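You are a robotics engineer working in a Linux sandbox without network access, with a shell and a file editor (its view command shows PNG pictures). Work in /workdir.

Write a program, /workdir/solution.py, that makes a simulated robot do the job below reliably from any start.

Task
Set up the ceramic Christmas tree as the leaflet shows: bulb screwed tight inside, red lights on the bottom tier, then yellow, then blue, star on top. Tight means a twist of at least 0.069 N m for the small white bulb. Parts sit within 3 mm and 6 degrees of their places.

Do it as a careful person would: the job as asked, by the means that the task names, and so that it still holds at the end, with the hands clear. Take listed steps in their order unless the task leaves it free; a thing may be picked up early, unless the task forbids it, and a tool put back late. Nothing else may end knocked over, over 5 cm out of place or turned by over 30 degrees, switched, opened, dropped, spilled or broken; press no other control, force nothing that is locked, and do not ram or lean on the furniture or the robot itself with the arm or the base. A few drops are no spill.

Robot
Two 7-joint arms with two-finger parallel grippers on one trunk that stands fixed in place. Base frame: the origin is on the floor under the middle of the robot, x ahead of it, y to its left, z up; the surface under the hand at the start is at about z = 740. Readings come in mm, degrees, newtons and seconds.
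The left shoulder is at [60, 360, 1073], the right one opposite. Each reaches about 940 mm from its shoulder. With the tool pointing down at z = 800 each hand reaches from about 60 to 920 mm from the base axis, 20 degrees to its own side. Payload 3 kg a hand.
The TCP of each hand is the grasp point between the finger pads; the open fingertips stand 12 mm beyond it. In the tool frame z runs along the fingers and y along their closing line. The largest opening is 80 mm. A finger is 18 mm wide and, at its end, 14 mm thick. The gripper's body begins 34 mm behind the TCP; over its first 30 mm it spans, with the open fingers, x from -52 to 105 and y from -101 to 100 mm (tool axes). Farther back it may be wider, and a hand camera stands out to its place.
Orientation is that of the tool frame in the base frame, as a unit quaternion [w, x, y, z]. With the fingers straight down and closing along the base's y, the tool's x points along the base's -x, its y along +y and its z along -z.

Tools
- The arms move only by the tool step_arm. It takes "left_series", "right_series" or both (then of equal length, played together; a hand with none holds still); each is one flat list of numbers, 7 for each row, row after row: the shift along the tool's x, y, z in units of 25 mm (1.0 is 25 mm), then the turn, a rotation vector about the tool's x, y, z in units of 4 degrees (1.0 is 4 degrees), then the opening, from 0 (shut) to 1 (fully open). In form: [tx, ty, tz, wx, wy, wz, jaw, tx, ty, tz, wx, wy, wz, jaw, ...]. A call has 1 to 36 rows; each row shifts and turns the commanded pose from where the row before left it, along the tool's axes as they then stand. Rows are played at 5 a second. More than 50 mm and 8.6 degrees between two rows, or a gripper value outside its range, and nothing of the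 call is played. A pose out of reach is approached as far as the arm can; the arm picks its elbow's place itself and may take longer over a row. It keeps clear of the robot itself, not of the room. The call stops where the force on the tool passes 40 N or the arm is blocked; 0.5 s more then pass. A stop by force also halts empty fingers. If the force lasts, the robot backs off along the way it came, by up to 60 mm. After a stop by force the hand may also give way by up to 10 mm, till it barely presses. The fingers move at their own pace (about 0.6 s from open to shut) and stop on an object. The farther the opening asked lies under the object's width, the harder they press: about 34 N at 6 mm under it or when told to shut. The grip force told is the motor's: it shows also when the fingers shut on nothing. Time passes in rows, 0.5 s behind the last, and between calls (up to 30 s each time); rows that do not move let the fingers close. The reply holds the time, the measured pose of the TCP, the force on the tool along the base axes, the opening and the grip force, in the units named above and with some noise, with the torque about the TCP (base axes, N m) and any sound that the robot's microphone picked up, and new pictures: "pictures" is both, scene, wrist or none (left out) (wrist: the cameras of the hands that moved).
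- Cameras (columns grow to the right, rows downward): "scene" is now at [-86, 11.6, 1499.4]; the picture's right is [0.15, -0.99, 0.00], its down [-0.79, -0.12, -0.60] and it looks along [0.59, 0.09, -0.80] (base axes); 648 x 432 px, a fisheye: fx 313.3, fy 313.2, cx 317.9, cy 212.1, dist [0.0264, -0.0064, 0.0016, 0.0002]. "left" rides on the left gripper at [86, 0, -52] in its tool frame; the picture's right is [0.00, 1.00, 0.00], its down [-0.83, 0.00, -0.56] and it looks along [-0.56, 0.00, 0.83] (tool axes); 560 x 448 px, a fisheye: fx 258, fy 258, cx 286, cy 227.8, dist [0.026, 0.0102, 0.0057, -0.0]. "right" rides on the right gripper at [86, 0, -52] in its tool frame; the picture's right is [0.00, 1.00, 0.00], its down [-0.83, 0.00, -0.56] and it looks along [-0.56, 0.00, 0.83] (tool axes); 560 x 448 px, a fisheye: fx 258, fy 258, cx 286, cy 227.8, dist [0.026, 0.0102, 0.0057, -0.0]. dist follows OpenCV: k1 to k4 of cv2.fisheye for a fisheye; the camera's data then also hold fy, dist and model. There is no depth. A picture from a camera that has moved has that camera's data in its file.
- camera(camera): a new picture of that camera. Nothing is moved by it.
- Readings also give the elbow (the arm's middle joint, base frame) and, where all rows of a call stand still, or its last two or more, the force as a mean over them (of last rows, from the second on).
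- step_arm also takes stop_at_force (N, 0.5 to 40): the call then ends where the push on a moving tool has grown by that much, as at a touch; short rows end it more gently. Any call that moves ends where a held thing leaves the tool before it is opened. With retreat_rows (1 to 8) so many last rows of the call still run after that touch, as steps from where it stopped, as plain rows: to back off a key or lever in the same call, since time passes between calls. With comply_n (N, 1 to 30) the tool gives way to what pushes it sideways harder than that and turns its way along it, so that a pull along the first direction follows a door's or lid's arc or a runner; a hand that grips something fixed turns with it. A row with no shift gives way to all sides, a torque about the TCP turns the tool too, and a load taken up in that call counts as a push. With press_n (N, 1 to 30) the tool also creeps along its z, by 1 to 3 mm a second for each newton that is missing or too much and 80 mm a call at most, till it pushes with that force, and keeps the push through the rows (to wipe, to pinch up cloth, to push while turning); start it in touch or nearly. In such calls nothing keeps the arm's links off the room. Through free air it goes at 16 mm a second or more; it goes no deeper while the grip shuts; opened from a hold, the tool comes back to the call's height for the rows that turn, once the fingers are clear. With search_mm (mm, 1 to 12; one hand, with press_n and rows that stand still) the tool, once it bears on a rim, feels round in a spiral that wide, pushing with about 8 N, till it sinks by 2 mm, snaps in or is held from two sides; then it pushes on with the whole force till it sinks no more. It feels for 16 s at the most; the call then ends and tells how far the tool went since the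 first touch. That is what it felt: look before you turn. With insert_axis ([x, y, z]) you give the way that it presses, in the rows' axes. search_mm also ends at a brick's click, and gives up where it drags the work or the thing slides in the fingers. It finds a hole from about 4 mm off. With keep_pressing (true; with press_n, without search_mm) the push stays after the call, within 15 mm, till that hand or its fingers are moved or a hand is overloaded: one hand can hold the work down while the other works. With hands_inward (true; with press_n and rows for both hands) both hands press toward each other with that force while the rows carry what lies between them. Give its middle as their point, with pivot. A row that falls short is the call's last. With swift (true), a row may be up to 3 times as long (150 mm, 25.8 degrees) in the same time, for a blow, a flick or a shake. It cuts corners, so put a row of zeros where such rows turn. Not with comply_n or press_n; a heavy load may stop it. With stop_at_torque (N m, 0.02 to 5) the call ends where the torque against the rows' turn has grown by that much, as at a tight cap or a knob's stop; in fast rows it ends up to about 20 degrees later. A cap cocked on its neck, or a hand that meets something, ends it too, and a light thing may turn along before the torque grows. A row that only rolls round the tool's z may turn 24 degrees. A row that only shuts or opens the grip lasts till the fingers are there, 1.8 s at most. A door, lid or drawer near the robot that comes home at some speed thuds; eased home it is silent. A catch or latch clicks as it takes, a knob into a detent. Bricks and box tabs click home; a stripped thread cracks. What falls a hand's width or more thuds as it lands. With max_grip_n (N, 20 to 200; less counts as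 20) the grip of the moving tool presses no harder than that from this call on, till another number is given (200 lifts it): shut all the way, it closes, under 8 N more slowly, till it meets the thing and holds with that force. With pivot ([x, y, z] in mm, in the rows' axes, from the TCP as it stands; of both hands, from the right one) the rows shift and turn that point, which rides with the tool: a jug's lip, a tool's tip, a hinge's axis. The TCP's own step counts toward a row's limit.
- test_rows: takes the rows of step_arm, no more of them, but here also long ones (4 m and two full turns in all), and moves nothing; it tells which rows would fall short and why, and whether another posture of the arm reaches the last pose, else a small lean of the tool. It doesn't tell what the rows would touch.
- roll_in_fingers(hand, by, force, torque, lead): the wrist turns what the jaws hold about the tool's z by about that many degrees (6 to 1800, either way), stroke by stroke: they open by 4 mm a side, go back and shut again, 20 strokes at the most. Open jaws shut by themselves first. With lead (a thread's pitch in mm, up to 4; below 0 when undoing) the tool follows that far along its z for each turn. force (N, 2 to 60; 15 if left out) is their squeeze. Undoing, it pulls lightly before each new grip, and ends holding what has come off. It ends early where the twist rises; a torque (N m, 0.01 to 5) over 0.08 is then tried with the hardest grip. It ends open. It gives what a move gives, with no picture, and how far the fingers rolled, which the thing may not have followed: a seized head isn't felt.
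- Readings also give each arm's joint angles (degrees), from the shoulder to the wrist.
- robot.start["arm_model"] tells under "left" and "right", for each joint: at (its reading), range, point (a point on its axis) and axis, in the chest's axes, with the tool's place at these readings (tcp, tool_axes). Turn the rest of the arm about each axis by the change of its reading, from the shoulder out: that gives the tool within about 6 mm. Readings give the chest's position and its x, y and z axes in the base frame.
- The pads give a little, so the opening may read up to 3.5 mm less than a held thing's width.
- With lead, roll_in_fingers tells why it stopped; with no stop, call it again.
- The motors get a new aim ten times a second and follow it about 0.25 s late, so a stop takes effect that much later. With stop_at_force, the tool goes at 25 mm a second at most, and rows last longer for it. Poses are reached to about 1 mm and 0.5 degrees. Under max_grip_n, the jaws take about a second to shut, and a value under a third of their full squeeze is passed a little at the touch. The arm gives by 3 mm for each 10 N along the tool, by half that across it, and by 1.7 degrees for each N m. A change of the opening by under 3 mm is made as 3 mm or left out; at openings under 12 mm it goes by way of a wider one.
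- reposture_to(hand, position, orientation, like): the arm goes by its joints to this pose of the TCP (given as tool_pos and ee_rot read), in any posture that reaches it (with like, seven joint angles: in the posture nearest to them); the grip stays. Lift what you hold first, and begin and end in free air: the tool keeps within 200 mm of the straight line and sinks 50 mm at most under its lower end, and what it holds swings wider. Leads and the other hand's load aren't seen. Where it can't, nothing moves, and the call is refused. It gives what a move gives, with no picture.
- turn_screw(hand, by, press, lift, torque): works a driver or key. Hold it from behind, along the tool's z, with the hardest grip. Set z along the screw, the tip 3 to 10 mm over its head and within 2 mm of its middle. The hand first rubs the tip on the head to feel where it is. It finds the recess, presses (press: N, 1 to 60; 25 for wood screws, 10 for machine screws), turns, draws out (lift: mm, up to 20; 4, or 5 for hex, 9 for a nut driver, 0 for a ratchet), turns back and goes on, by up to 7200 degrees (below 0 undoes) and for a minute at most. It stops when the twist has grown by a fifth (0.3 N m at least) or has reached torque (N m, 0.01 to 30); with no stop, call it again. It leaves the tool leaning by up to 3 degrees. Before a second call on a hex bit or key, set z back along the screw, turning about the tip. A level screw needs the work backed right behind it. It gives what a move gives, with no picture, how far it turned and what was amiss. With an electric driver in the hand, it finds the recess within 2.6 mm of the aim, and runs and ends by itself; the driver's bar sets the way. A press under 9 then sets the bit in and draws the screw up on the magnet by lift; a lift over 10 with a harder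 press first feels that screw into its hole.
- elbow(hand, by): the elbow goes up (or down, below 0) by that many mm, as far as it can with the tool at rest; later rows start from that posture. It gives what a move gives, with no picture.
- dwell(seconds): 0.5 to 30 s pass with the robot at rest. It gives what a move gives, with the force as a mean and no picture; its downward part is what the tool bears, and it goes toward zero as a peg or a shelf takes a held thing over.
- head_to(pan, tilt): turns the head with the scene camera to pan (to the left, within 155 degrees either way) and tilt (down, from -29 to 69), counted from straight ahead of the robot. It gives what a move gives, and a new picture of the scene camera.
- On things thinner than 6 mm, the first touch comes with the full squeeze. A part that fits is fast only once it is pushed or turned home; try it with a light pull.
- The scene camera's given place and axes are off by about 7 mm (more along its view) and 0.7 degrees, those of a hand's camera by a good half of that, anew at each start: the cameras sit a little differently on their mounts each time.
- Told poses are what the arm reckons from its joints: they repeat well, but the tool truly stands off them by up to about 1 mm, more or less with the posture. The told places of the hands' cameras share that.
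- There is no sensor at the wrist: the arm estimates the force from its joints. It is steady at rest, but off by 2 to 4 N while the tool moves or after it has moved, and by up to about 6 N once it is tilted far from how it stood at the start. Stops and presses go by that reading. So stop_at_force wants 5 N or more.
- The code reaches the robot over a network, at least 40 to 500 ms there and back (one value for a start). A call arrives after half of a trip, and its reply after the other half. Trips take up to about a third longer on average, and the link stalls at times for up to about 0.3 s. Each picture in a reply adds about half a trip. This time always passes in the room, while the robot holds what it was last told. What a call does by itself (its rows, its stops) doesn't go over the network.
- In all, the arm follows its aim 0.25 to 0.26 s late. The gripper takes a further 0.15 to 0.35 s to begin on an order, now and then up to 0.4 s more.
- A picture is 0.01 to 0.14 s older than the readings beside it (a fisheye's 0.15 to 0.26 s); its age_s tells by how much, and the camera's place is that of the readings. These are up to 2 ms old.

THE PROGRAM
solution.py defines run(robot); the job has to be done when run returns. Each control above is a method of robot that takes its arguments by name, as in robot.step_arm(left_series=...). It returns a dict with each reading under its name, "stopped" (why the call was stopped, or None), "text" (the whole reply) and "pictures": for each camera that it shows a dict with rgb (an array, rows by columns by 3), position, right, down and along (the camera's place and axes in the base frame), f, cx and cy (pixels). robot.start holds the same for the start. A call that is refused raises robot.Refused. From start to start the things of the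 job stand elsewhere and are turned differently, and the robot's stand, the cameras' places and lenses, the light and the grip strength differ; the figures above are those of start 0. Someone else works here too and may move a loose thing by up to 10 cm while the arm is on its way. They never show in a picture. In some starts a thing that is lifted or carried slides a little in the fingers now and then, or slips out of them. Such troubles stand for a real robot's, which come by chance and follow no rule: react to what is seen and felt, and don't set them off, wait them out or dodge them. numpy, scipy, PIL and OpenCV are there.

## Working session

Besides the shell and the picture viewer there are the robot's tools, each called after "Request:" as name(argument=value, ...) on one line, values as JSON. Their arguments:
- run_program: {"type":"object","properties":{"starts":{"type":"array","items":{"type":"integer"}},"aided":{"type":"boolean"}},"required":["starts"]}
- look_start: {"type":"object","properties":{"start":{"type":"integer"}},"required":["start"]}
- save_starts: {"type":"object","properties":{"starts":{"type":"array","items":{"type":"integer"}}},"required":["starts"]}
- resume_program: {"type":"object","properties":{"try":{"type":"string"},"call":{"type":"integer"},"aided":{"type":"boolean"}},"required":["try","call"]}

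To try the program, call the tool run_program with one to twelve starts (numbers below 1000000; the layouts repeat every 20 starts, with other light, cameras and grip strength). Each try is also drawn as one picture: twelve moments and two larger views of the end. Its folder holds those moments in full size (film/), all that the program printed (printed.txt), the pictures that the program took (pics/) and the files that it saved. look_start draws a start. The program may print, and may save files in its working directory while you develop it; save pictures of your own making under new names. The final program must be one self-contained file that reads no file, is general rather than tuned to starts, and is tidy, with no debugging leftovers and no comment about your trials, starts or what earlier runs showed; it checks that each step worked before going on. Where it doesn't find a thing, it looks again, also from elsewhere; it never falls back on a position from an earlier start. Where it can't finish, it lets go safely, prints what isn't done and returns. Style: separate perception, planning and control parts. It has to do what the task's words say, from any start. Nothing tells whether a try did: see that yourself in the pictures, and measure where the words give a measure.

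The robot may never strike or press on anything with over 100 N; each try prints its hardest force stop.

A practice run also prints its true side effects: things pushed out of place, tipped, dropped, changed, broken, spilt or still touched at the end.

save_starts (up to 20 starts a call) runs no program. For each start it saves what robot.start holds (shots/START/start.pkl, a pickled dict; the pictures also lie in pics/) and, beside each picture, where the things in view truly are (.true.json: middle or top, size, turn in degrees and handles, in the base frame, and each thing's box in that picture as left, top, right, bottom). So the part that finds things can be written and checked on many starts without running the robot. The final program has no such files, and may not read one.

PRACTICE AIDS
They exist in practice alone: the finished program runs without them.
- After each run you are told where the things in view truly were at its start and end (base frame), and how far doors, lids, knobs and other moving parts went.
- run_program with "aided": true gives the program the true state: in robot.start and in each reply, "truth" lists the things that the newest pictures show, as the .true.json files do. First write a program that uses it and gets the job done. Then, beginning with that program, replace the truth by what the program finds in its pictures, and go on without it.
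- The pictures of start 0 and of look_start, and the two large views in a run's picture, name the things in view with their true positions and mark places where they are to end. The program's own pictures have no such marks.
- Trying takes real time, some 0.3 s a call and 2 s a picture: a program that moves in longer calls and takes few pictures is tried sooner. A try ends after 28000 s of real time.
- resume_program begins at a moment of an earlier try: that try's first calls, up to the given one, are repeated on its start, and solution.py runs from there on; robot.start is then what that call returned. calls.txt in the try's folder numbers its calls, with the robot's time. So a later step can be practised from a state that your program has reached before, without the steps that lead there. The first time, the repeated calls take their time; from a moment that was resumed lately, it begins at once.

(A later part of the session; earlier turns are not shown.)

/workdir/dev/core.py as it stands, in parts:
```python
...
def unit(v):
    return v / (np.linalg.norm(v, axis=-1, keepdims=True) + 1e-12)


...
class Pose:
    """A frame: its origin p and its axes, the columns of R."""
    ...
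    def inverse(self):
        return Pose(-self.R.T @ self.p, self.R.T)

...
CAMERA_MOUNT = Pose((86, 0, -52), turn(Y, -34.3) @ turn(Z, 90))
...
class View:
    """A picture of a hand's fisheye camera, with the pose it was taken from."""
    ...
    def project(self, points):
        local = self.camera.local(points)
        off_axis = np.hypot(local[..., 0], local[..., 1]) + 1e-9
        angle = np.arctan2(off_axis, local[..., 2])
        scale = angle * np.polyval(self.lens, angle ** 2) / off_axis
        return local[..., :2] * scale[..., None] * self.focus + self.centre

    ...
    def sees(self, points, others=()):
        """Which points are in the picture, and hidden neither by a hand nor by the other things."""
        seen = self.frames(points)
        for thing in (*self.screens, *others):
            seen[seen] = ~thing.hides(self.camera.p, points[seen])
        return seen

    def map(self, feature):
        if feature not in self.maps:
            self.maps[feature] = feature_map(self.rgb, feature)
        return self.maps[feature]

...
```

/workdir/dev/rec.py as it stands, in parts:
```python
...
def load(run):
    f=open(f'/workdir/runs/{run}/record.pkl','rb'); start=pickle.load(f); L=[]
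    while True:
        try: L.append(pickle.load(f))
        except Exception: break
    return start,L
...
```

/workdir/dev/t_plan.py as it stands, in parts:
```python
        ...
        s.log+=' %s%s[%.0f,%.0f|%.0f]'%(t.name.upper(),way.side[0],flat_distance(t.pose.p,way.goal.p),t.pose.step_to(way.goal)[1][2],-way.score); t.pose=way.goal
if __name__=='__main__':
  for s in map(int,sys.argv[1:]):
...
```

Request:
run_program(starts=[152,153,154,155,156,157,158,159,160,161,162,163], aided=false)

```text
start 152: the program ran to its end; ended at 1205 s after 674 calls; force stops 0; side effects: none; picture: runs/039_start152/film.png
truly, at the start (base frame, mm): tree base middle [707.0, 257.0, 770.0], turned 26.0 degrees; ceramic tree middle [698.0, 480.0, 842.0], turned 102.0 degrees; red peg light middle [683.0, 83.0, 766.0], turned 128.0 degrees; red peg light middle [547.0, 230.0, 766.0], turned -85.0 degrees; red peg light middle [592.0, -270.0, 766.0], turned -16.0 degrees; red peg light middle [729.0, -259.0, 766.0], turned 104.0 degrees; red peg light middle [496.0, -259.0, 757.0], turned -7.0 degrees; yellow peg light middle [756.0, 43.0, 755.0], turned 124.0 degrees; yellow peg light middle [602.0, 196.0, 766.0], turned -33.0 degrees; yellow peg light middle [576.0, 142.0, 766.0], turned 48.0 degrees; yellow peg light middle [740.0, 80.0, 766.0], turned -113.0 degrees; blue peg light middle [721.0, -101.0, 766.0], turned 148.0 degrees; blue peg light middle [537.0, 140.0, 766.0], turned 106.0 degrees; blue peg light middle [743.0, 4.0, 766.0], turned 102.0 degrees; orange star middle [690.0, -230.0, 780.0], turned -90.0 degrees; small white bulb middle [546.0, 385.0, 759.0], turned -170.0 degrees
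truly, at the end (base frame, mm): tree base middle [706.0, 257.0, 770.0], turned 26.0 degrees; ceramic tree middle [705.0, 258.0, 876.0], turned -138.0 degrees; red peg light middle [715.0, 174.0, 805.0], turned 139.0 degrees; red peg light middle [630.0, 223.0, 805.0], turned 41.0 degrees; red peg light middle [787.0, 239.0, 805.0], turned 161.0 degrees; red peg light middle [650.0, 318.0, 805.0], turned -55.0 degrees; yellow peg light middle [646.0, 260.0, 847.0], turned -97.0 degrees; yellow peg light middle [765.0, 253.0, 847.0], turned 104.0 degrees; yellow peg light middle [703.0, 197.0, 847.0], turned -54.0 degrees; blue peg light middle [693.0, 219.0, 887.0], turned -140.0 degrees; blue peg light middle [679.0, 286.0, 887.0], turned -122.0 degrees; blue peg light middle [745.0, 265.0, 887.0], turned 8.0 degrees; orange star middle [706.0, 256.0, 987.0], turned -139.0 degrees

start 153: the program ran to its end; ended at 1176 s after 623 calls; force stops 0; side effects: none; picture: runs/039_start153/film.png
truly, at the start (base frame, mm): tree base middle [629.0, -27.0, 770.0], turned -152.0 degrees; ceramic tree middle [587.0, 282.0, 842.0], turned -101.0 degrees; red peg light middle [470.0, 105.0, 766.0], turned 0.0 degrees; red peg light middle [600.0, -329.0, 766.0], turned 102.0 degrees; red peg light middle [479.0, 34.0, 766.0], turned 51.0 degrees; red peg light middle [545.0, -238.0, 755.0], turned -89.0 degrees; red peg light middle [439.0, -321.0, 757.0], turned -172.0 degrees; yellow peg light middle [482.0, -182.0, 766.0], turned -168.0 degrees; yellow peg light middle [685.0, -350.0, 766.0], turned -7.0 degrees; yellow peg light middle [703.0, -300.0, 766.0], turned 84.0 degrees; yellow peg light middle [457.0, -28.0, 757.0], turned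 42.0 degrees; blue peg light middle [709.0, 138.0, 766.0], turned -76.0 degrees; blue peg light middle [654.0, -372.0, 766.0], turned 125.0 degrees; blue peg light middle [599.0, -382.0, 766.0], turned 110.0 degrees; orange star middle [640.0, -330.0, 780.0], turned -90.0 degrees; small white bulb middle [593.0, 484.0, 750.0], turned -134.0 degrees
truly, at the end (base frame, mm): tree base middle [628.0, -27.0, 770.0], turned -152.0 degrees; ceramic tree middle [625.0, -28.0, 876.0], turned -66.0 degrees; red peg light middle [669.0, 45.0, 805.0], turned 38.0 degrees; red peg light middle [708.0, -45.0, 805.0], turned -112.0 degrees; red peg light middle [551.0, -60.0, 805.0], turned 164.0 degrees; red peg light middle [635.0, -109.0, 805.0], turned -127.0 degrees; red peg light middle [572.0, 35.0, 805.0], turned 137.0 degrees; yellow peg light middle [605.0, -83.0, 847.0], turned -115.0 degrees; yellow peg light middle [572.0, -5.0, 847.0], turned 7.0 degrees; yellow peg light middle [683.0, -49.0, 847.0], turned 78.0 degrees; yellow peg light middle [649.0, 29.0, 847.0], turned -115.0 degrees; blue peg light middle [591.0, -43.0, 887.0], turned 8.0 degrees; blue peg light middle [631.0, 12.0, 887.0], turned -62.0 degrees; blue peg light middle [659.0, -51.0, 887.0], turned 131.0 degrees; orange star middle [627.0, -27.0, 987.0], turned -67.0 degrees
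Looking again: the yellow part slipped out of the fingers.

start 154: the program ran to its end; ended at 3093 s after 1550 calls; force stops 0; side effects: xt star is still touched; picture: runs/039_start154/film.png
truly, at the start (base frame, mm): tree base middle [581.0, -15.0, 770.0], turned -91.0 degrees; ceramic tree middle [597.0, 178.0, 842.0], turned 59.0 degrees; red peg light middle [701.0, -333.0, 766.0], turned 69.0 degrees; red peg light middle [568.0, -129.0, 766.0], turned -162.0 degrees; red peg light middle [615.0, -221.0, 766.0], turned 59.0 degrees; red peg light middle [634.0, -422.0, 766.0], turned 171.0 degrees; red peg light middle [447.0, -340.0, 757.0], turned -74.0 degrees; yellow peg light middle [693.0, -155.0, 766.0], turned 83.0 degrees; yellow peg light middle [462.0, -149.0, 757.0], turned 131.0 degrees; yellow peg light middle [471.0, -211.0, 766.0], turned -16.0 degrees; yellow peg light middle [689.0, -248.0, 766.0], turned -45.0 degrees; blue peg light middle [550.0, -220.0, 755.0], turned -90.0 degrees; blue peg light middle [529.0, -97.0, 766.0], turned -130.0 degrees; blue peg light middle [685.0, -208.0, 766.0], turned -69.0 degrees; orange star middle [641.0, -376.0, 780.0], turned -91.0 degrees; small white bulb middle [528.0, 396.0, 759.0], turned 132.0 degrees
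truly, at the end (base frame, mm): tree base middle [581.0, -15.0, 770.0], turned -92.0 degrees; ceramic tree middle [580.0, -16.0, 876.0], turned -22.0 degrees; red peg light middle [499.0, -8.0, 805.0], turned -82.0 degrees; red peg light middle [645.0, -68.0, 805.0], turned -124.0 degrees; red peg light middle [550.0, -91.0, 805.0], turned -53.0 degrees; red peg light middle [562.0, 67.0, 805.0], turned -33.0 degrees; red peg light middle [652.0, 30.0, 805.0], turned -178.0 degrees; yellow peg light middle [558.0, 41.0, 847.0], turned -74.0 degrees; yellow peg light middle [636.0, 9.0, 847.0], turned -57.0 degrees; yellow peg light middle [525.0, -38.0, 847.0], turned -9.0 degrees; yellow peg light middle [604.0, -70.0, 847.0], turned -51.0 degrees; blue peg light middle [620.0, -9.0, 887.0], turned 142.0 degrees; blue peg light middle [557.0, 17.0, 887.0], turned 118.0 degrees; blue peg light middle [566.0, -51.0, 887.0], turned -122.0 degrees; orange star middle [119.0, 3.0, 745.0], turned -76.0 degrees
Looking again: the star part slipped out of the fingers.
Looking again: the star part slipped out of the fingers.
Looking again: no star part is in sight.
Looking again: no star part is in sight.
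Looking again: no star part is in sight.
Looking again: no star part is in sight.
Looking again: the star part is not where it was.
Looking again: no star part is in sight.
Looking again: no star part is in sight.
Looking again: no star part is in sight.
Looking again: no star part is in sight.
Looking again: no star part is in sight.
Looking again: no star part is in sight.
Looking again: no star part is in sight.
Looking again: no star part is in sight.
Not done: star

start 155: the program ran to its end; ended at 1074 s after 614 calls; force stops 0; side effects: none; picture: runs/039_start155/film.png
truly, at the start (base frame, mm): tree base middle [625.0, 86.0, 770.0], turned 7.0 degrees; ceramic tree middle [632.0, 301.0, 842.0], turned 25.0 degrees; red peg light middle [633.0, -201.0, 766.0], turned -137.0 degrees; red peg light middle [541.0, -59.0, 766.0], turned -168.0 degrees; red peg light middle [682.0, -163.0, 766.0], turned 8.0 degrees; red peg light middle [633.0, -10.0, 766.0], turned 125.0 degrees; red peg light middle [447.0, -271.0, 757.0], turned 126.0 degrees; yellow peg light middle [487.0, 11.0, 766.0], turned 146.0 degrees; yellow peg light middle [579.0, -28.0, 766.0], turned 177.0 degrees; yellow peg light middle [503.0, 139.0, 766.0], turned -101.0 degrees; yellow peg light middle [756.0, -244.0, 746.0], turned -90.0 degrees; blue peg light middle [613.0, -109.0, 766.0], turned 114.0 degrees; blue peg light middle [730.0, -195.0, 757.0], turned 81.0 degrees; blue peg light middle [686.0, -67.0, 766.0], turned 121.0 degrees; orange star middle [640.0, -265.0, 780.0], turned -90.0 degrees; small white bulb middle [403.0, 259.0, 750.0], turned 17.0 degrees
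truly, at the end (base frame, mm): tree base middle [625.0, 86.0, 770.0], turned 7.0 degrees; ceramic tree middle [624.0, 86.0, 876.0], turned -76.0 degrees; red peg light middle [583.0, 157.0, 805.0], turned -108.0 degrees; red peg light middle [620.0, 3.0, 805.0], turned -79.0 degrees; red peg light middle [546.0, 67.0, 805.0], turned -83.0 degrees; red peg light middle [703.0, 55.0, 805.0], turned 108.0 degrees; red peg light middle [679.0, 149.0, 805.0], turned -4.0 degrees; yellow peg light middle [595.0, 35.0, 847.0], turned 129.0 degrees; yellow peg light middle [677.0, 55.0, 847.0], turned -109.0 degrees; yellow peg light middle [575.0, 117.0, 847.0], turned -104.0 degrees; yellow peg light middle [657.0, 137.0, 847.0], turned -89.0 degrees; blue peg light middle [587.0, 77.0, 887.0], turned 128.0 degrees; blue peg light middle [653.0, 58.0, 887.0], turned 141.0 degrees; blue peg light middle [637.0, 125.0, 887.0], turned -74.0 degrees; orange star middle [626.0, 86.0, 987.0], turned -76.0 degrees

start 156: the program ran to its end; ended at 1564 s after 856 calls; force stops 0; side effects: none; picture: runs/039_start156/film.png
truly, at the start (base frame, mm): tree base middle [717.0, 179.0, 770.0], turned -69.0 degrees; ceramic tree middle [600.0, 390.0, 842.0], turned -110.0 degrees; red peg light middle [606.0, -16.0, 766.0], turned -160.0 degrees; red peg light middle [722.0, 38.0, 766.0], turned -17.0 degrees; red peg light middle [652.0, -136.0, 768.0], turned 53.0 degrees; red peg light middle [511.0, 64.0, 757.0], turned -153.0 degrees; red peg light middle [475.0, -98.0, 757.0], turned -13.0 degrees; yellow peg light middle [610.0, 57.0, 766.0], turned -51.0 degrees; yellow peg light middle [665.0, -192.0, 766.0], turned 67.0 degrees; yellow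 peg light middle [634.0, -193.0, 766.0], turned -68.0 degrees; yellow peg light middle [663.0, -25.0, 766.0], turned -148.0 degrees; blue peg light middle [541.0, 111.0, 766.0], turned -22.0 degrees; blue peg light middle [733.0, -233.0, 766.0], turned 99.0 degrees; blue peg light middle [643.0, -248.0, 757.0], turned 45.0 degrees; orange star middle [701.0, -178.0, 780.0], turned -89.0 degrees; small white bulb middle [677.0, 556.0, 759.0], turned 175.0 degrees
truly, at the end (base frame, mm): tree base middle [717.0, 178.0, 770.0], turned -68.0 degrees; ceramic tree middle [719.0, 179.0, 876.0], turned 148.0 degrees; red peg light middle [799.0, 157.0, 805.0], turned 3.0 degrees; red peg light middle [762.0, 248.0, 805.0], turned 175.0 degrees; red peg light middle [641.0, 146.0, 805.0], turned 103.0 degrees; red peg light middle [664.0, 241.0, 805.0], turned -95.0 degrees; red peg light middle [724.0, 95.0, 805.0], turned -44.0 degrees; yellow peg light middle [660.0, 164.0, 847.0], turned -22.0 degrees; yellow peg light middle [732.0, 119.0, 847.0], turned -37.0 degrees; yellow peg light middle [704.0, 236.0, 847.0], turned 135.0 degrees; blue peg light middle [739.0, 211.0, 887.0], turned -23.0 degrees; blue peg light middle [737.0, 142.0, 887.0], turned 112.0 degrees; blue peg light middle [678.0, 179.0, 887.0], turned 61.0 degrees; orange star middle [718.0, 177.0, 987.0], turned -31.0 degrees
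Looking again: the bulb is not where it was.
Looking again: the red is not where it was.

start 157: the program ran to its end; ended at 1359 s after 657 calls; force stops 0; side effects: none; picture: runs/039_start157/film.png
truly, at the start (base frame, mm): tree base middle [506.0, -14.0, 770.0], turned 171.0 degrees; ceramic tree middle [598.0, 202.0, 842.0], turned -89.0 degrees; red peg light middle [698.0, -402.0, 766.0], turned -127.0 degrees; red peg light middle [725.0, -199.0, 766.0], turned 22.0 degrees; red peg light middle [625.0, -306.0, 766.0], turned -28.0 degrees; red peg light middle [620.0, -180.0, 766.0], turned -130.0 degrees; red peg light middle [427.0, -302.0, 746.0], turned -64.0 degrees; yellow peg light middle [688.0, -129.0, 766.0], turned -48.0 degrees; yellow peg light middle [697.0, -171.0, 766.0], turned -69.0 degrees; yellow peg light middle [715.0, -232.0, 766.0], turned 109.0 degrees; yellow peg light middle [473.0, -258.0, 766.0], turned -104.0 degrees; blue peg light middle [611.0, 82.0, 766.0], turned -4.0 degrees; blue peg light middle [690.0, 42.0, 766.0], turned 174.0 degrees; blue peg light middle [741.0, -80.0, 747.0], turned 105.0 degrees; orange star middle [652.0, -372.0, 780.0], turned -89.0 degrees; small white bulb middle [561.0, 362.0, 759.0], turned -8.0 degrees
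truly, at the end (base frame, mm): tree base middle [504.0, -13.0, 770.0], turned 170.0 degrees; ceramic tree middle [501.0, -12.0, 876.0], turned -129.0 degrees; red peg light middle [432.0, -58.0, 805.0], turned -173.0 degrees; red peg light middle [524.0, -94.0, 805.0], turned 87.0 degrees; red peg light middle [439.0, 40.0, 805.0], turned 65.0 degrees; red peg light middle [585.0, -18.0, 805.0], turned 40.0 degrees; red peg light middle [533.0, 64.0, 805.0], turned 141.0 degrees; yellow peg light middle [443.0, -19.0, 847.0], turned -122.0 degrees; yellow peg light middle [509.0, -72.0, 847.0], turned 73.0 degrees; yellow peg light middle [562.0, -7.0, 847.0], turned -21.0 degrees; yellow peg light middle [497.0, 46.0, 847.0], turned 157.0 degrees; blue peg light middle [496.0, -53.0, 887.0], turned -148.0 degrees; blue peg light middle [540.0, 1.0, 887.0], turned 92.0 degrees; blue peg light middle [472.0, 12.0, 887.0], turned 95.0 degrees; orange star middle [503.0, -13.0, 987.0], turned 50.0 degrees

start 158: the program ran to its end; ended at 1358 s after 718 calls; force stops 0; side effects: none; picture: runs/039_start158/film.png
truly, at the start (base frame, mm): tree base middle [578.0, 51.0, 770.0], turned 170.0 degrees; ceramic tree middle [565.0, 290.0, 842.0], turned -104.0 degrees; red peg light middle [628.0, -75.0, 766.0], turned 100.0 degrees; red peg light middle [682.0, -118.0, 766.0], turned -93.0 degrees; red peg light middle [705.0, -251.0, 766.0], turned -140.0 degrees; red peg light middle [791.0, -207.0, 746.0], turned -106.0 degrees; red peg light middle [468.0, -301.0, 766.0], turned -74.0 degrees; yellow peg light middle [471.0, 88.0, 766.0], turned -98.0 degrees; yellow peg light middle [601.0, -100.0, 766.0], turned 25.0 degrees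; yellow peg light middle [611.0, -196.0, 766.0], turned 136.0 degrees; yellow peg light middle [725.0, -293.0, 757.0], turned -170.0 degrees; blue peg light middle [702.0, 85.0, 766.0], turned 45.0 degrees; blue peg light middle [545.0, -206.0, 766.0], turned 117.0 degrees; blue peg light middle [475.0, -193.0, 766.0], turned 96.0 degrees; orange star middle [640.0, -300.0, 780.0], turned -90.0 degrees; small white bulb middle [561.0, 448.0, 759.0], turned -98.0 degrees
truly, at the end (base frame, mm): tree base middle [576.0, 51.0, 770.0], turned 170.0 degrees; ceramic tree middle [573.0, 52.0, 876.0], turned -103.0 degrees; red peg light middle [628.0, -11.0, 805.0], turned -59.0 degrees; red peg light middle [493.0, 71.0, 805.0], turned 120.0 degrees; red peg light middle [567.0, 134.0, 805.0], turned 42.0 degrees; red peg light middle [531.0, -19.0, 805.0], turned -61.0 degrees; yellow peg light middle [543.0, 102.0, 847.0], turned -128.0 degrees; yellow peg light middle [524.0, 20.0, 847.0], turned -94.0 degrees; yellow peg light middle [625.0, 84.0, 847.0], turned -13.0 degrees; yellow peg light middle [606.0, 1.0, 847.0], turned -165.0 degrees; blue peg light middle [536.0, 61.0, 887.0], turned -58.0 degrees; blue peg light middle [602.0, 81.0, 887.0], turned -18.0 degrees; blue peg light middle [586.0, 14.0, 887.0], turned -173.0 degrees; orange star middle [575.0, 52.0, 987.0], turned -103.0 degrees
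Looking again: the red part slipped out of the fingers.

start 159: the program ran to its end; ended at 1094 s after 584 calls; force stops 0; side effects: none; picture: runs/039_start159/film.png
truly, at the start (base frame, mm): tree base middle [509.0, 28.0, 770.0], turned 69.0 degrees; ceramic tree middle [641.0, 302.0, 842.0], turned -179.0 degrees; red peg light middle [552.0, -236.0, 766.0], turned -151.0 degrees; red peg light middle [677.0, 73.0, 766.0], turned -163.0 degrees; red peg light middle [648.0, -205.0, 766.0], turned 25.0 degrees; red peg light middle [724.0, -192.0, 766.0], turned -100.0 degrees; red peg light middle [420.0, -220.0, 757.0], turned 63.0 degrees; yellow peg light middle [556.0, -168.0, 766.0], turned 174.0 degrees; yellow peg light middle [473.0, 145.0, 766.0], turned -85.0 degrees; yellow peg light middle [684.0, 33.0, 766.0], turned 150.0 degrees; yellow peg light middle [679.0, -225.0, 766.0], turned -149.0 degrees; blue peg light middle [701.0, 1.0, 766.0], turned 179.0 degrees; blue peg light middle [690.0, 128.0, 766.0], turned -27.0 degrees; blue peg light middle [484.0, -73.0, 766.0], turned 118.0 degrees; orange star middle [645.0, -279.0, 780.0], turned -91.0 degrees; small white bulb middle [487.0, 217.0, 759.0], turned -163.0 degrees
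truly, at the end (base frame, mm): tree base middle [509.0, 27.0, 770.0], turned 69.0 degrees; ceramic tree middle [510.0, 29.0, 876.0], turned 141.0 degrees; red peg light middle [561.0, 92.0, 805.0], turned 54.0 degrees; red peg light middle [586.0, -2.0, 805.0], turned 113.0 degrees; red peg light middle [429.0, 6.0, 805.0], turned -94.0 degrees; red peg light middle [464.0, 98.0, 805.0], turned 114.0 degrees; red peg light middle [505.0, -55.0, 805.0], turned 39.0 degrees; yellow peg light middle [449.0, 22.0, 847.0], turned 180.0 degrees; yellow peg light middle [515.0, -32.0, 847.0], turned 116.0 degrees; yellow peg light middle [503.0, 87.0, 847.0], turned -175.0 degrees; yellow peg light middle [569.0, 34.0, 847.0], turned -129.0 degrees; blue peg light middle [524.0, -9.0, 887.0], turned -100.0 degrees; blue peg light middle [534.0, 59.0, 887.0], turned -84.0 degrees; blue peg light middle [469.0, 34.0, 887.0], turned 21.0 degrees; orange star middle [509.0, 28.0, 987.0], turned 141.0 degrees
Looking again: the fingers met something at the star part.

start 160: the program ran to its end; ended at 1094 s after 558 calls; force stops 0; side effects: none; picture: runs/039_start160/film.png
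truly, at the start (base frame, mm): tree base middle [552.0, -7.0, 770.0], turned -117.0 degrees; ceramic tree middle [494.0, 219.0, 842.0], turned 27.0 degrees; red peg light middle [476.0, -182.0, 766.0], turned 146.0 degrees; red peg light middle [717.0, -135.0, 766.0], turned -9.0 degrees; red peg light middle [642.0, -395.0, 757.0], turned 80.0 degrees; red peg light middle [665.0, -102.0, 766.0], turned -177.0 degrees; red peg light middle [434.0, -302.0, 757.0], turned 46.0 degrees; yellow peg light middle [494.0, -133.0, 766.0], turned 51.0 degrees; yellow peg light middle [498.0, -396.0, 757.0], turned -76.0 degrees; yellow peg light middle [717.0, 1.0, 766.0], turned -162.0 degrees; yellow peg light middle [552.0, -320.0, 766.0], turned -100.0 degrees; blue peg light middle [456.0, -140.0, 757.0], turned 53.0 degrees; blue peg light middle [701.0, -48.0, 766.0], turned 36.0 degrees; blue peg light middle [487.0, -227.0, 766.0], turned -99.0 degrees; orange star middle [640.0, -330.0, 780.0], turned -90.0 degrees; small white bulb middle [675.0, 197.0, 759.0], turned 1.0 degrees
truly, at the end (base frame, mm): tree base middle [551.0, -7.0, 770.0], turned -116.0 degrees; ceramic tree middle [550.0, -9.0, 876.0], turned -15.0 degrees; red peg light middle [615.0, 45.0, 805.0], turned -20.0 degrees; red peg light middle [521.0, 70.0, 805.0], turned -130.0 degrees; red peg light middle [468.0, -11.0, 805.0], turned -23.0 degrees; red peg light middle [620.0, -52.0, 805.0], turned 166.0 degrees; red peg light middle [529.0, -88.0, 805.0], turned 16.0 degrees; yellow peg light middle [498.0, -37.0, 847.0], turned 81.0 degrees; yellow peg light middle [520.0, 44.0, 847.0], turned 58.0 degrees; yellow peg light middle [602.0, 23.0, 847.0], turned 47.0 degrees; yellow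 peg light middle [580.0, -59.0, 847.0], turned 165.0 degrees; blue peg light middle [540.0, -46.0, 887.0], turned 38.0 degrees; blue peg light middle [522.0, 21.0, 887.0], turned -140.0 degrees; blue peg light middle [589.0, 3.0, 887.0], turned 95.0 degrees; orange star middle [550.0, -7.0, 987.0], turned -14.0 degrees

start 161: the program ran to its end; ended at 1479 s after 685 calls; force stops 0; side effects: none; picture: runs/039_start161/film.png
truly, at the start (base frame, mm): tree base middle [591.0, 110.0, 770.0], turned 79.0 degrees; ceramic tree middle [519.0, 379.0, 842.0], turned -101.0 degrees; red peg light middle [730.0, 104.0, 757.0], turned 73.0 degrees; red peg light middle [613.0, -93.0, 766.0], turned 94.0 degrees; red peg light middle [656.0, -239.0, 766.0], turned -95.0 degrees; red peg light middle [462.0, 4.0, 755.0], turned -100.0 degrees; red peg light middle [430.0, -135.0, 757.0], turned -23.0 degrees; yellow peg light middle [690.0, 65.0, 766.0], turned -24.0 degrees; yellow peg light middle [613.0, -121.0, 766.0], turned -39.0 degrees; yellow peg light middle [668.0, -89.0, 766.0], turned -38.0 degrees; yellow peg light middle [505.0, -248.0, 757.0], turned -120.0 degrees; blue peg light middle [692.0, -10.0, 766.0], turned -8.0 degrees; blue peg light middle [709.0, 186.0, 766.0], turned 170.0 degrees; blue peg light middle [455.0, 166.0, 757.0], turned 128.0 degrees; orange star middle [640.0, -180.0, 780.0], turned -90.0 degrees; small white bulb middle [591.0, 516.0, 759.0], turned 87.0 degrees
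truly, at the end (base frame, mm): tree base middle [590.0, 110.0, 770.0], turned 79.0 degrees; ceramic tree middle [588.0, 110.0, 876.0], turned -68.0 degrees; red peg light middle [513.0, 79.0, 805.0], turned 95.0 degrees; red peg light middle [536.0, 174.0, 805.0], turned 41.0 degrees; red peg light middle [670.0, 91.0, 805.0], turned -55.0 degrees; red peg light middle [633.0, 181.0, 805.0], turned 68.0 degrees; red peg light middle [596.0, 28.0, 805.0], turned 179.0 degrees; yellow peg light middle [645.0, 88.0, 847.0], turned -104.0 degrees; yellow peg light middle [566.0, 56.0, 847.0], turned 134.0 degrees; yellow peg light middle [534.0, 134.0, 847.0], turned 158.0 degrees; yellow peg light middle [613.0, 166.0, 847.0], turned 127.0 degrees; blue peg light middle [621.0, 86.0, 887.0], turned 64.0 degrees; blue peg light middle [553.0, 96.0, 887.0], turned -48.0 degrees; blue peg light middle [595.0, 150.0, 887.0], turned 83.0 degrees; orange star middle [590.0, 110.0, 987.0], turned -68.0 degrees

start 162: the program ran to its end; ended at 1263 s after 723 calls; force stops 0; side effects: none; picture: runs/039_start162/film.png
truly, at the start (base frame, mm): tree base middle [659.0, 211.0, 770.0], turned -91.0 degrees; ceramic tree middle [596.0, 429.0, 842.0], turned 71.0 degrees; red peg light middle [659.0, 294.0, 766.0], turned 169.0 degrees; red peg light middle [741.0, 65.0, 766.0], turned -88.0 degrees; red peg light middle [562.0, 97.0, 766.0], turned -178.0 degrees; red peg light middle [796.0, -181.0, 755.0], turned -90.0 degrees; red peg light middle [567.0, -203.0, 766.0], turned 177.0 degrees; yellow peg light middle [739.0, 107.0, 766.0], turned -48.0 degrees; yellow peg light middle [744.0, 274.0, 766.0], turned -57.0 degrees; yellow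 peg light middle [671.0, 92.0, 766.0], turned -67.0 degrees; yellow peg light middle [759.0, -62.0, 766.0], turned -60.0 degrees; blue peg light middle [622.0, 106.0, 766.0], turned -102.0 degrees; blue peg light middle [817.0, 260.0, 757.0], turned 67.0 degrees; blue peg light middle [765.0, 184.0, 766.0], turned 126.0 degrees; orange star middle [723.0, -150.0, 780.0], turned -91.0 degrees; small white bulb middle [742.0, 558.0, 759.0], turned 45.0 degrees
truly, at the end (base frame, mm): tree base middle [658.0, 210.0, 770.0], turned -91.0 degrees; ceramic tree middle [659.0, 212.0, 876.0], turned 114.0 degrees; red peg light middle [576.0, 229.0, 805.0], turned -64.0 degrees; red peg light middle [713.0, 149.0, 805.0], turned -66.0 degrees; red peg light middle [616.0, 140.0, 805.0], turned 81.0 degrees; yellow peg light middle [714.0, 189.0, 847.0], turned 7.0 degrees; yellow peg light middle [679.0, 267.0, 847.0], turned -48.0 degrees; yellow peg light middle [602.0, 232.0, 847.0], turned -149.0 degrees; yellow peg light middle [636.0, 155.0, 847.0], turned -21.0 degrees; blue peg light middle [626.0, 234.0, 887.0], turned 178.0 degrees; blue peg light middle [654.0, 171.0, 887.0], turned -179.0 degrees; orange star middle [658.0, 211.0, 987.0], turned -66.0 degrees

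start 163: the program ran to its end; ended at 1356 s after 715 calls; force stops 0; side effects: none; picture: runs/039_start163/film.png
truly, at the start (base frame, mm): tree base middle [641.0, 107.0, 770.0], turned -114.0 degrees; ceramic tree middle [501.0, 330.0, 842.0], turned 97.0 degrees; red peg light middle [725.0, -184.0, 746.0], turned -104.0 degrees; red peg light middle [688.0, -38.0, 766.0], turned 83.0 degrees; red peg light middle [681.0, -253.0, 766.0], turned 82.0 degrees; red peg light middle [538.0, -19.0, 766.0], turned -106.0 degrees; red peg light middle [470.0, -228.0, 766.0], turned -74.0 degrees; yellow peg light middle [477.0, 141.0, 766.0], turned 55.0 degrees; yellow peg light middle [592.0, -142.0, 766.0], turned -40.0 degrees; yellow peg light middle [473.0, -14.0, 766.0], turned -53.0 degrees; yellow peg light middle [673.0, -298.0, 766.0], turned 6.0 degrees; blue peg light middle [543.0, -279.0, 766.0], turned 173.0 degrees; blue peg light middle [626.0, -9.0, 766.0], turned -110.0 degrees; blue peg light middle [576.0, -287.0, 766.0], turned -108.0 degrees; orange star middle [625.0, -272.0, 780.0], turned -91.0 degrees; small white bulb middle [648.0, 273.0, 759.0], turned -33.0 degrees
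truly, at the end (base frame, mm): tree base middle [640.0, 106.0, 770.0], turned -114.0 degrees; ceramic tree middle [641.0, 107.0, 876.0], turned 178.0 degrees; red peg light middle [643.0, 188.0, 805.0], turned -167.0 degrees; red peg light middle [687.0, 37.0, 805.0], turned 35.0 degrees; red peg light middle [590.0, 40.0, 805.0], turned -93.0 degrees; red peg light middle [563.0, 133.0, 805.0], turned -106.0 degrees; yellow peg light middle [600.0, 149.0, 847.0], turned 93.0 degrees; yellow peg light middle [597.0, 65.0, 847.0], turned 171.0 degrees; yellow peg light middle [682.0, 62.0, 847.0], turned 20.0 degrees; blue peg light middle [675.0, 85.0, 887.0], turned -114.0 degrees; blue peg light middle [606.0, 86.0, 887.0], turned 159.0 degrees; blue peg light middle [642.0, 145.0, 887.0], turned 161.0 degrees; orange star middle [641.0, 105.0, 987.0], turned -2.0 degrees
Looking again: the bulb is not where it was.
```

```bash
cd /workdir/runs; ls 039_start154 039_start154/film; ls 039_start154/pics | wc -l; ls 039_start154/pics | head -6; ls 039_start162/pics | tail -18; cat 039_start162/pics/$(ls 039_start162/pics | grep json | tail -1); grep -c . 039_start154/calls.txt; grep -v -E 'step_arm$|reposture_to$' 039_start154/calls.txt | head
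```

```text
039_start154:
calls.txt
film
film.png
pics
printed.txt
solution.py

039_start154/film:
00_0s.png
01_51s.png
02_135s.png
03_292s.png
04_445s.png
05_678s.png
06_1096s.png
07_1349s.png
08_1670s.png
09_2056s.png
10_2544s.png
11_3093s.png
920
000_left.json
000_left.png
000_right.json
000_right.png
000_scene.json
000_scene.png
750_left.json
750_left.png
754_left.json
754_left.png
757_left.json
757_left.png
759_left.json
759_left.png
762_left.json
762_left.png
766_right.json
766_right.png
769_right.json
769_right.png
771_right.json
771_right.png
774_right.json
774_right.png
{"position": [399.8, -119.6, 1135.1], "right": [-0.004, 1.0, 0.002], "down": [0.9521, 0.0031, 0.306], "along": [0.306, 0.0032, -0.9521], "f": 258.0, "cx": 286.0, "cy": 227.8, "fy": 258.0, "dist": [0.026, 0.0102, 0.0057, -0.0], "model": "fisheye", "age_s": 0.229}1549
80 226.6 s roll_in_fingers
81 248.2 s roll_in_fingers
```

View /workdir/runs/039_start154/film.png

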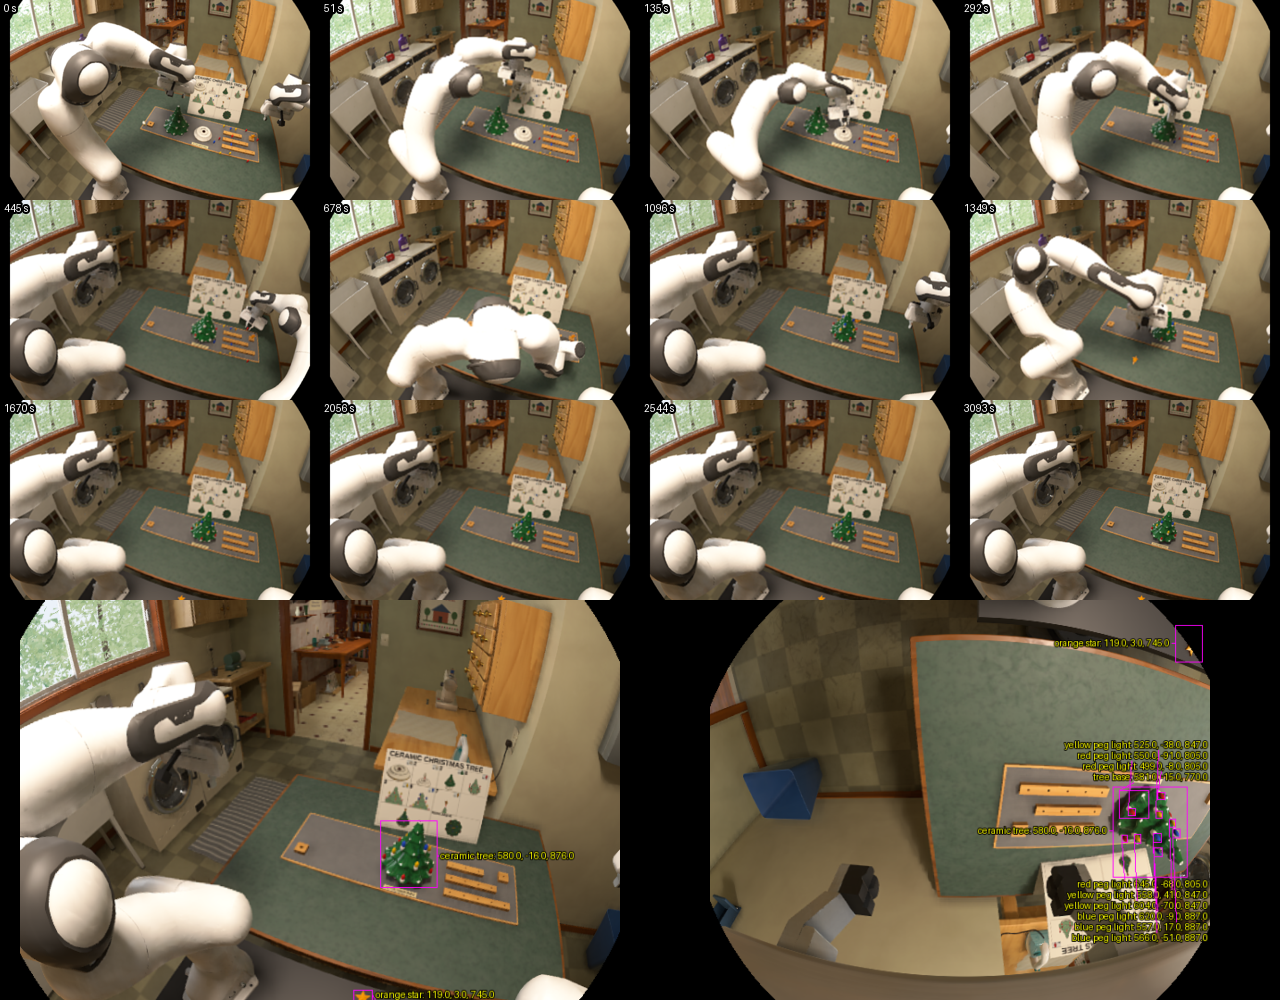

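```bash
cd /workdir/dev; export OMP_NUM_THREADS=1 OPENBLAS_NUM_THREADS=1; cat > y6.py <<'E'
import glob,json,cv2,numpy as np,sys
from core import *
def pics(run):
    fs=sorted(glob.glob(f'/workdir/runs/{run}/pics/*_[lr]*.png'),key=lambda f:int(f.split('/')[-1].split('_')[0])); return fs
def view(f):
    j=json.load(open(f[:-3]+'json')); j['rgb']=cv2.imread(f)[...,::-1]
    cam=Pose(j['position'],np.array([j['right'],j['down'],j['along']]).T)
    v=View(j,cam@CAMERA_MOUNT.inverse(),CAMERA_MOUNT,80); v.n=int(f.split('/')[-1].split('_')[0]); v.side=f.split('_')[-1][:-4]; return v
if __name__=='__main__':
    T={152:(706,257),156:(717,178),158:(576,51),162:(658,210),163:(640,106)}
    rows=[]
    for s,xy in T.items():
        c=np.array([*xy,850.]); V=[view(f) for f in pics('039_start%d'%s)[-10:]]
        V=sorted([v for v in V if v.sees(c[None])[0]],key=lambda v:-unit(v.camera.p-c)[2])[:5]; row=[]
        for v in V:
            h=int(2*125*258/np.linalg.norm(v.camera.p-c)); row.append(cv2.resize(cv2.getRectSubPix(np.ascontiguousarray(v.rgb),(h,h),tuple(map(float,v.project(c)))),(340,340),interpolation=cv2.INTER_CUBIC)[::-1,::-1,::-1])
        while len(row)<5: row.append(row[0]*0)
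        r=np.hstack(row).copy(); cv2.putText(r,str(s),(5,25),0,0.9,(255,0,255),2); rows.append(r)
    cv2.imwrite('a.png',np.vstack(rows))
E
python3 y6.py
```

```text
(no output)
```

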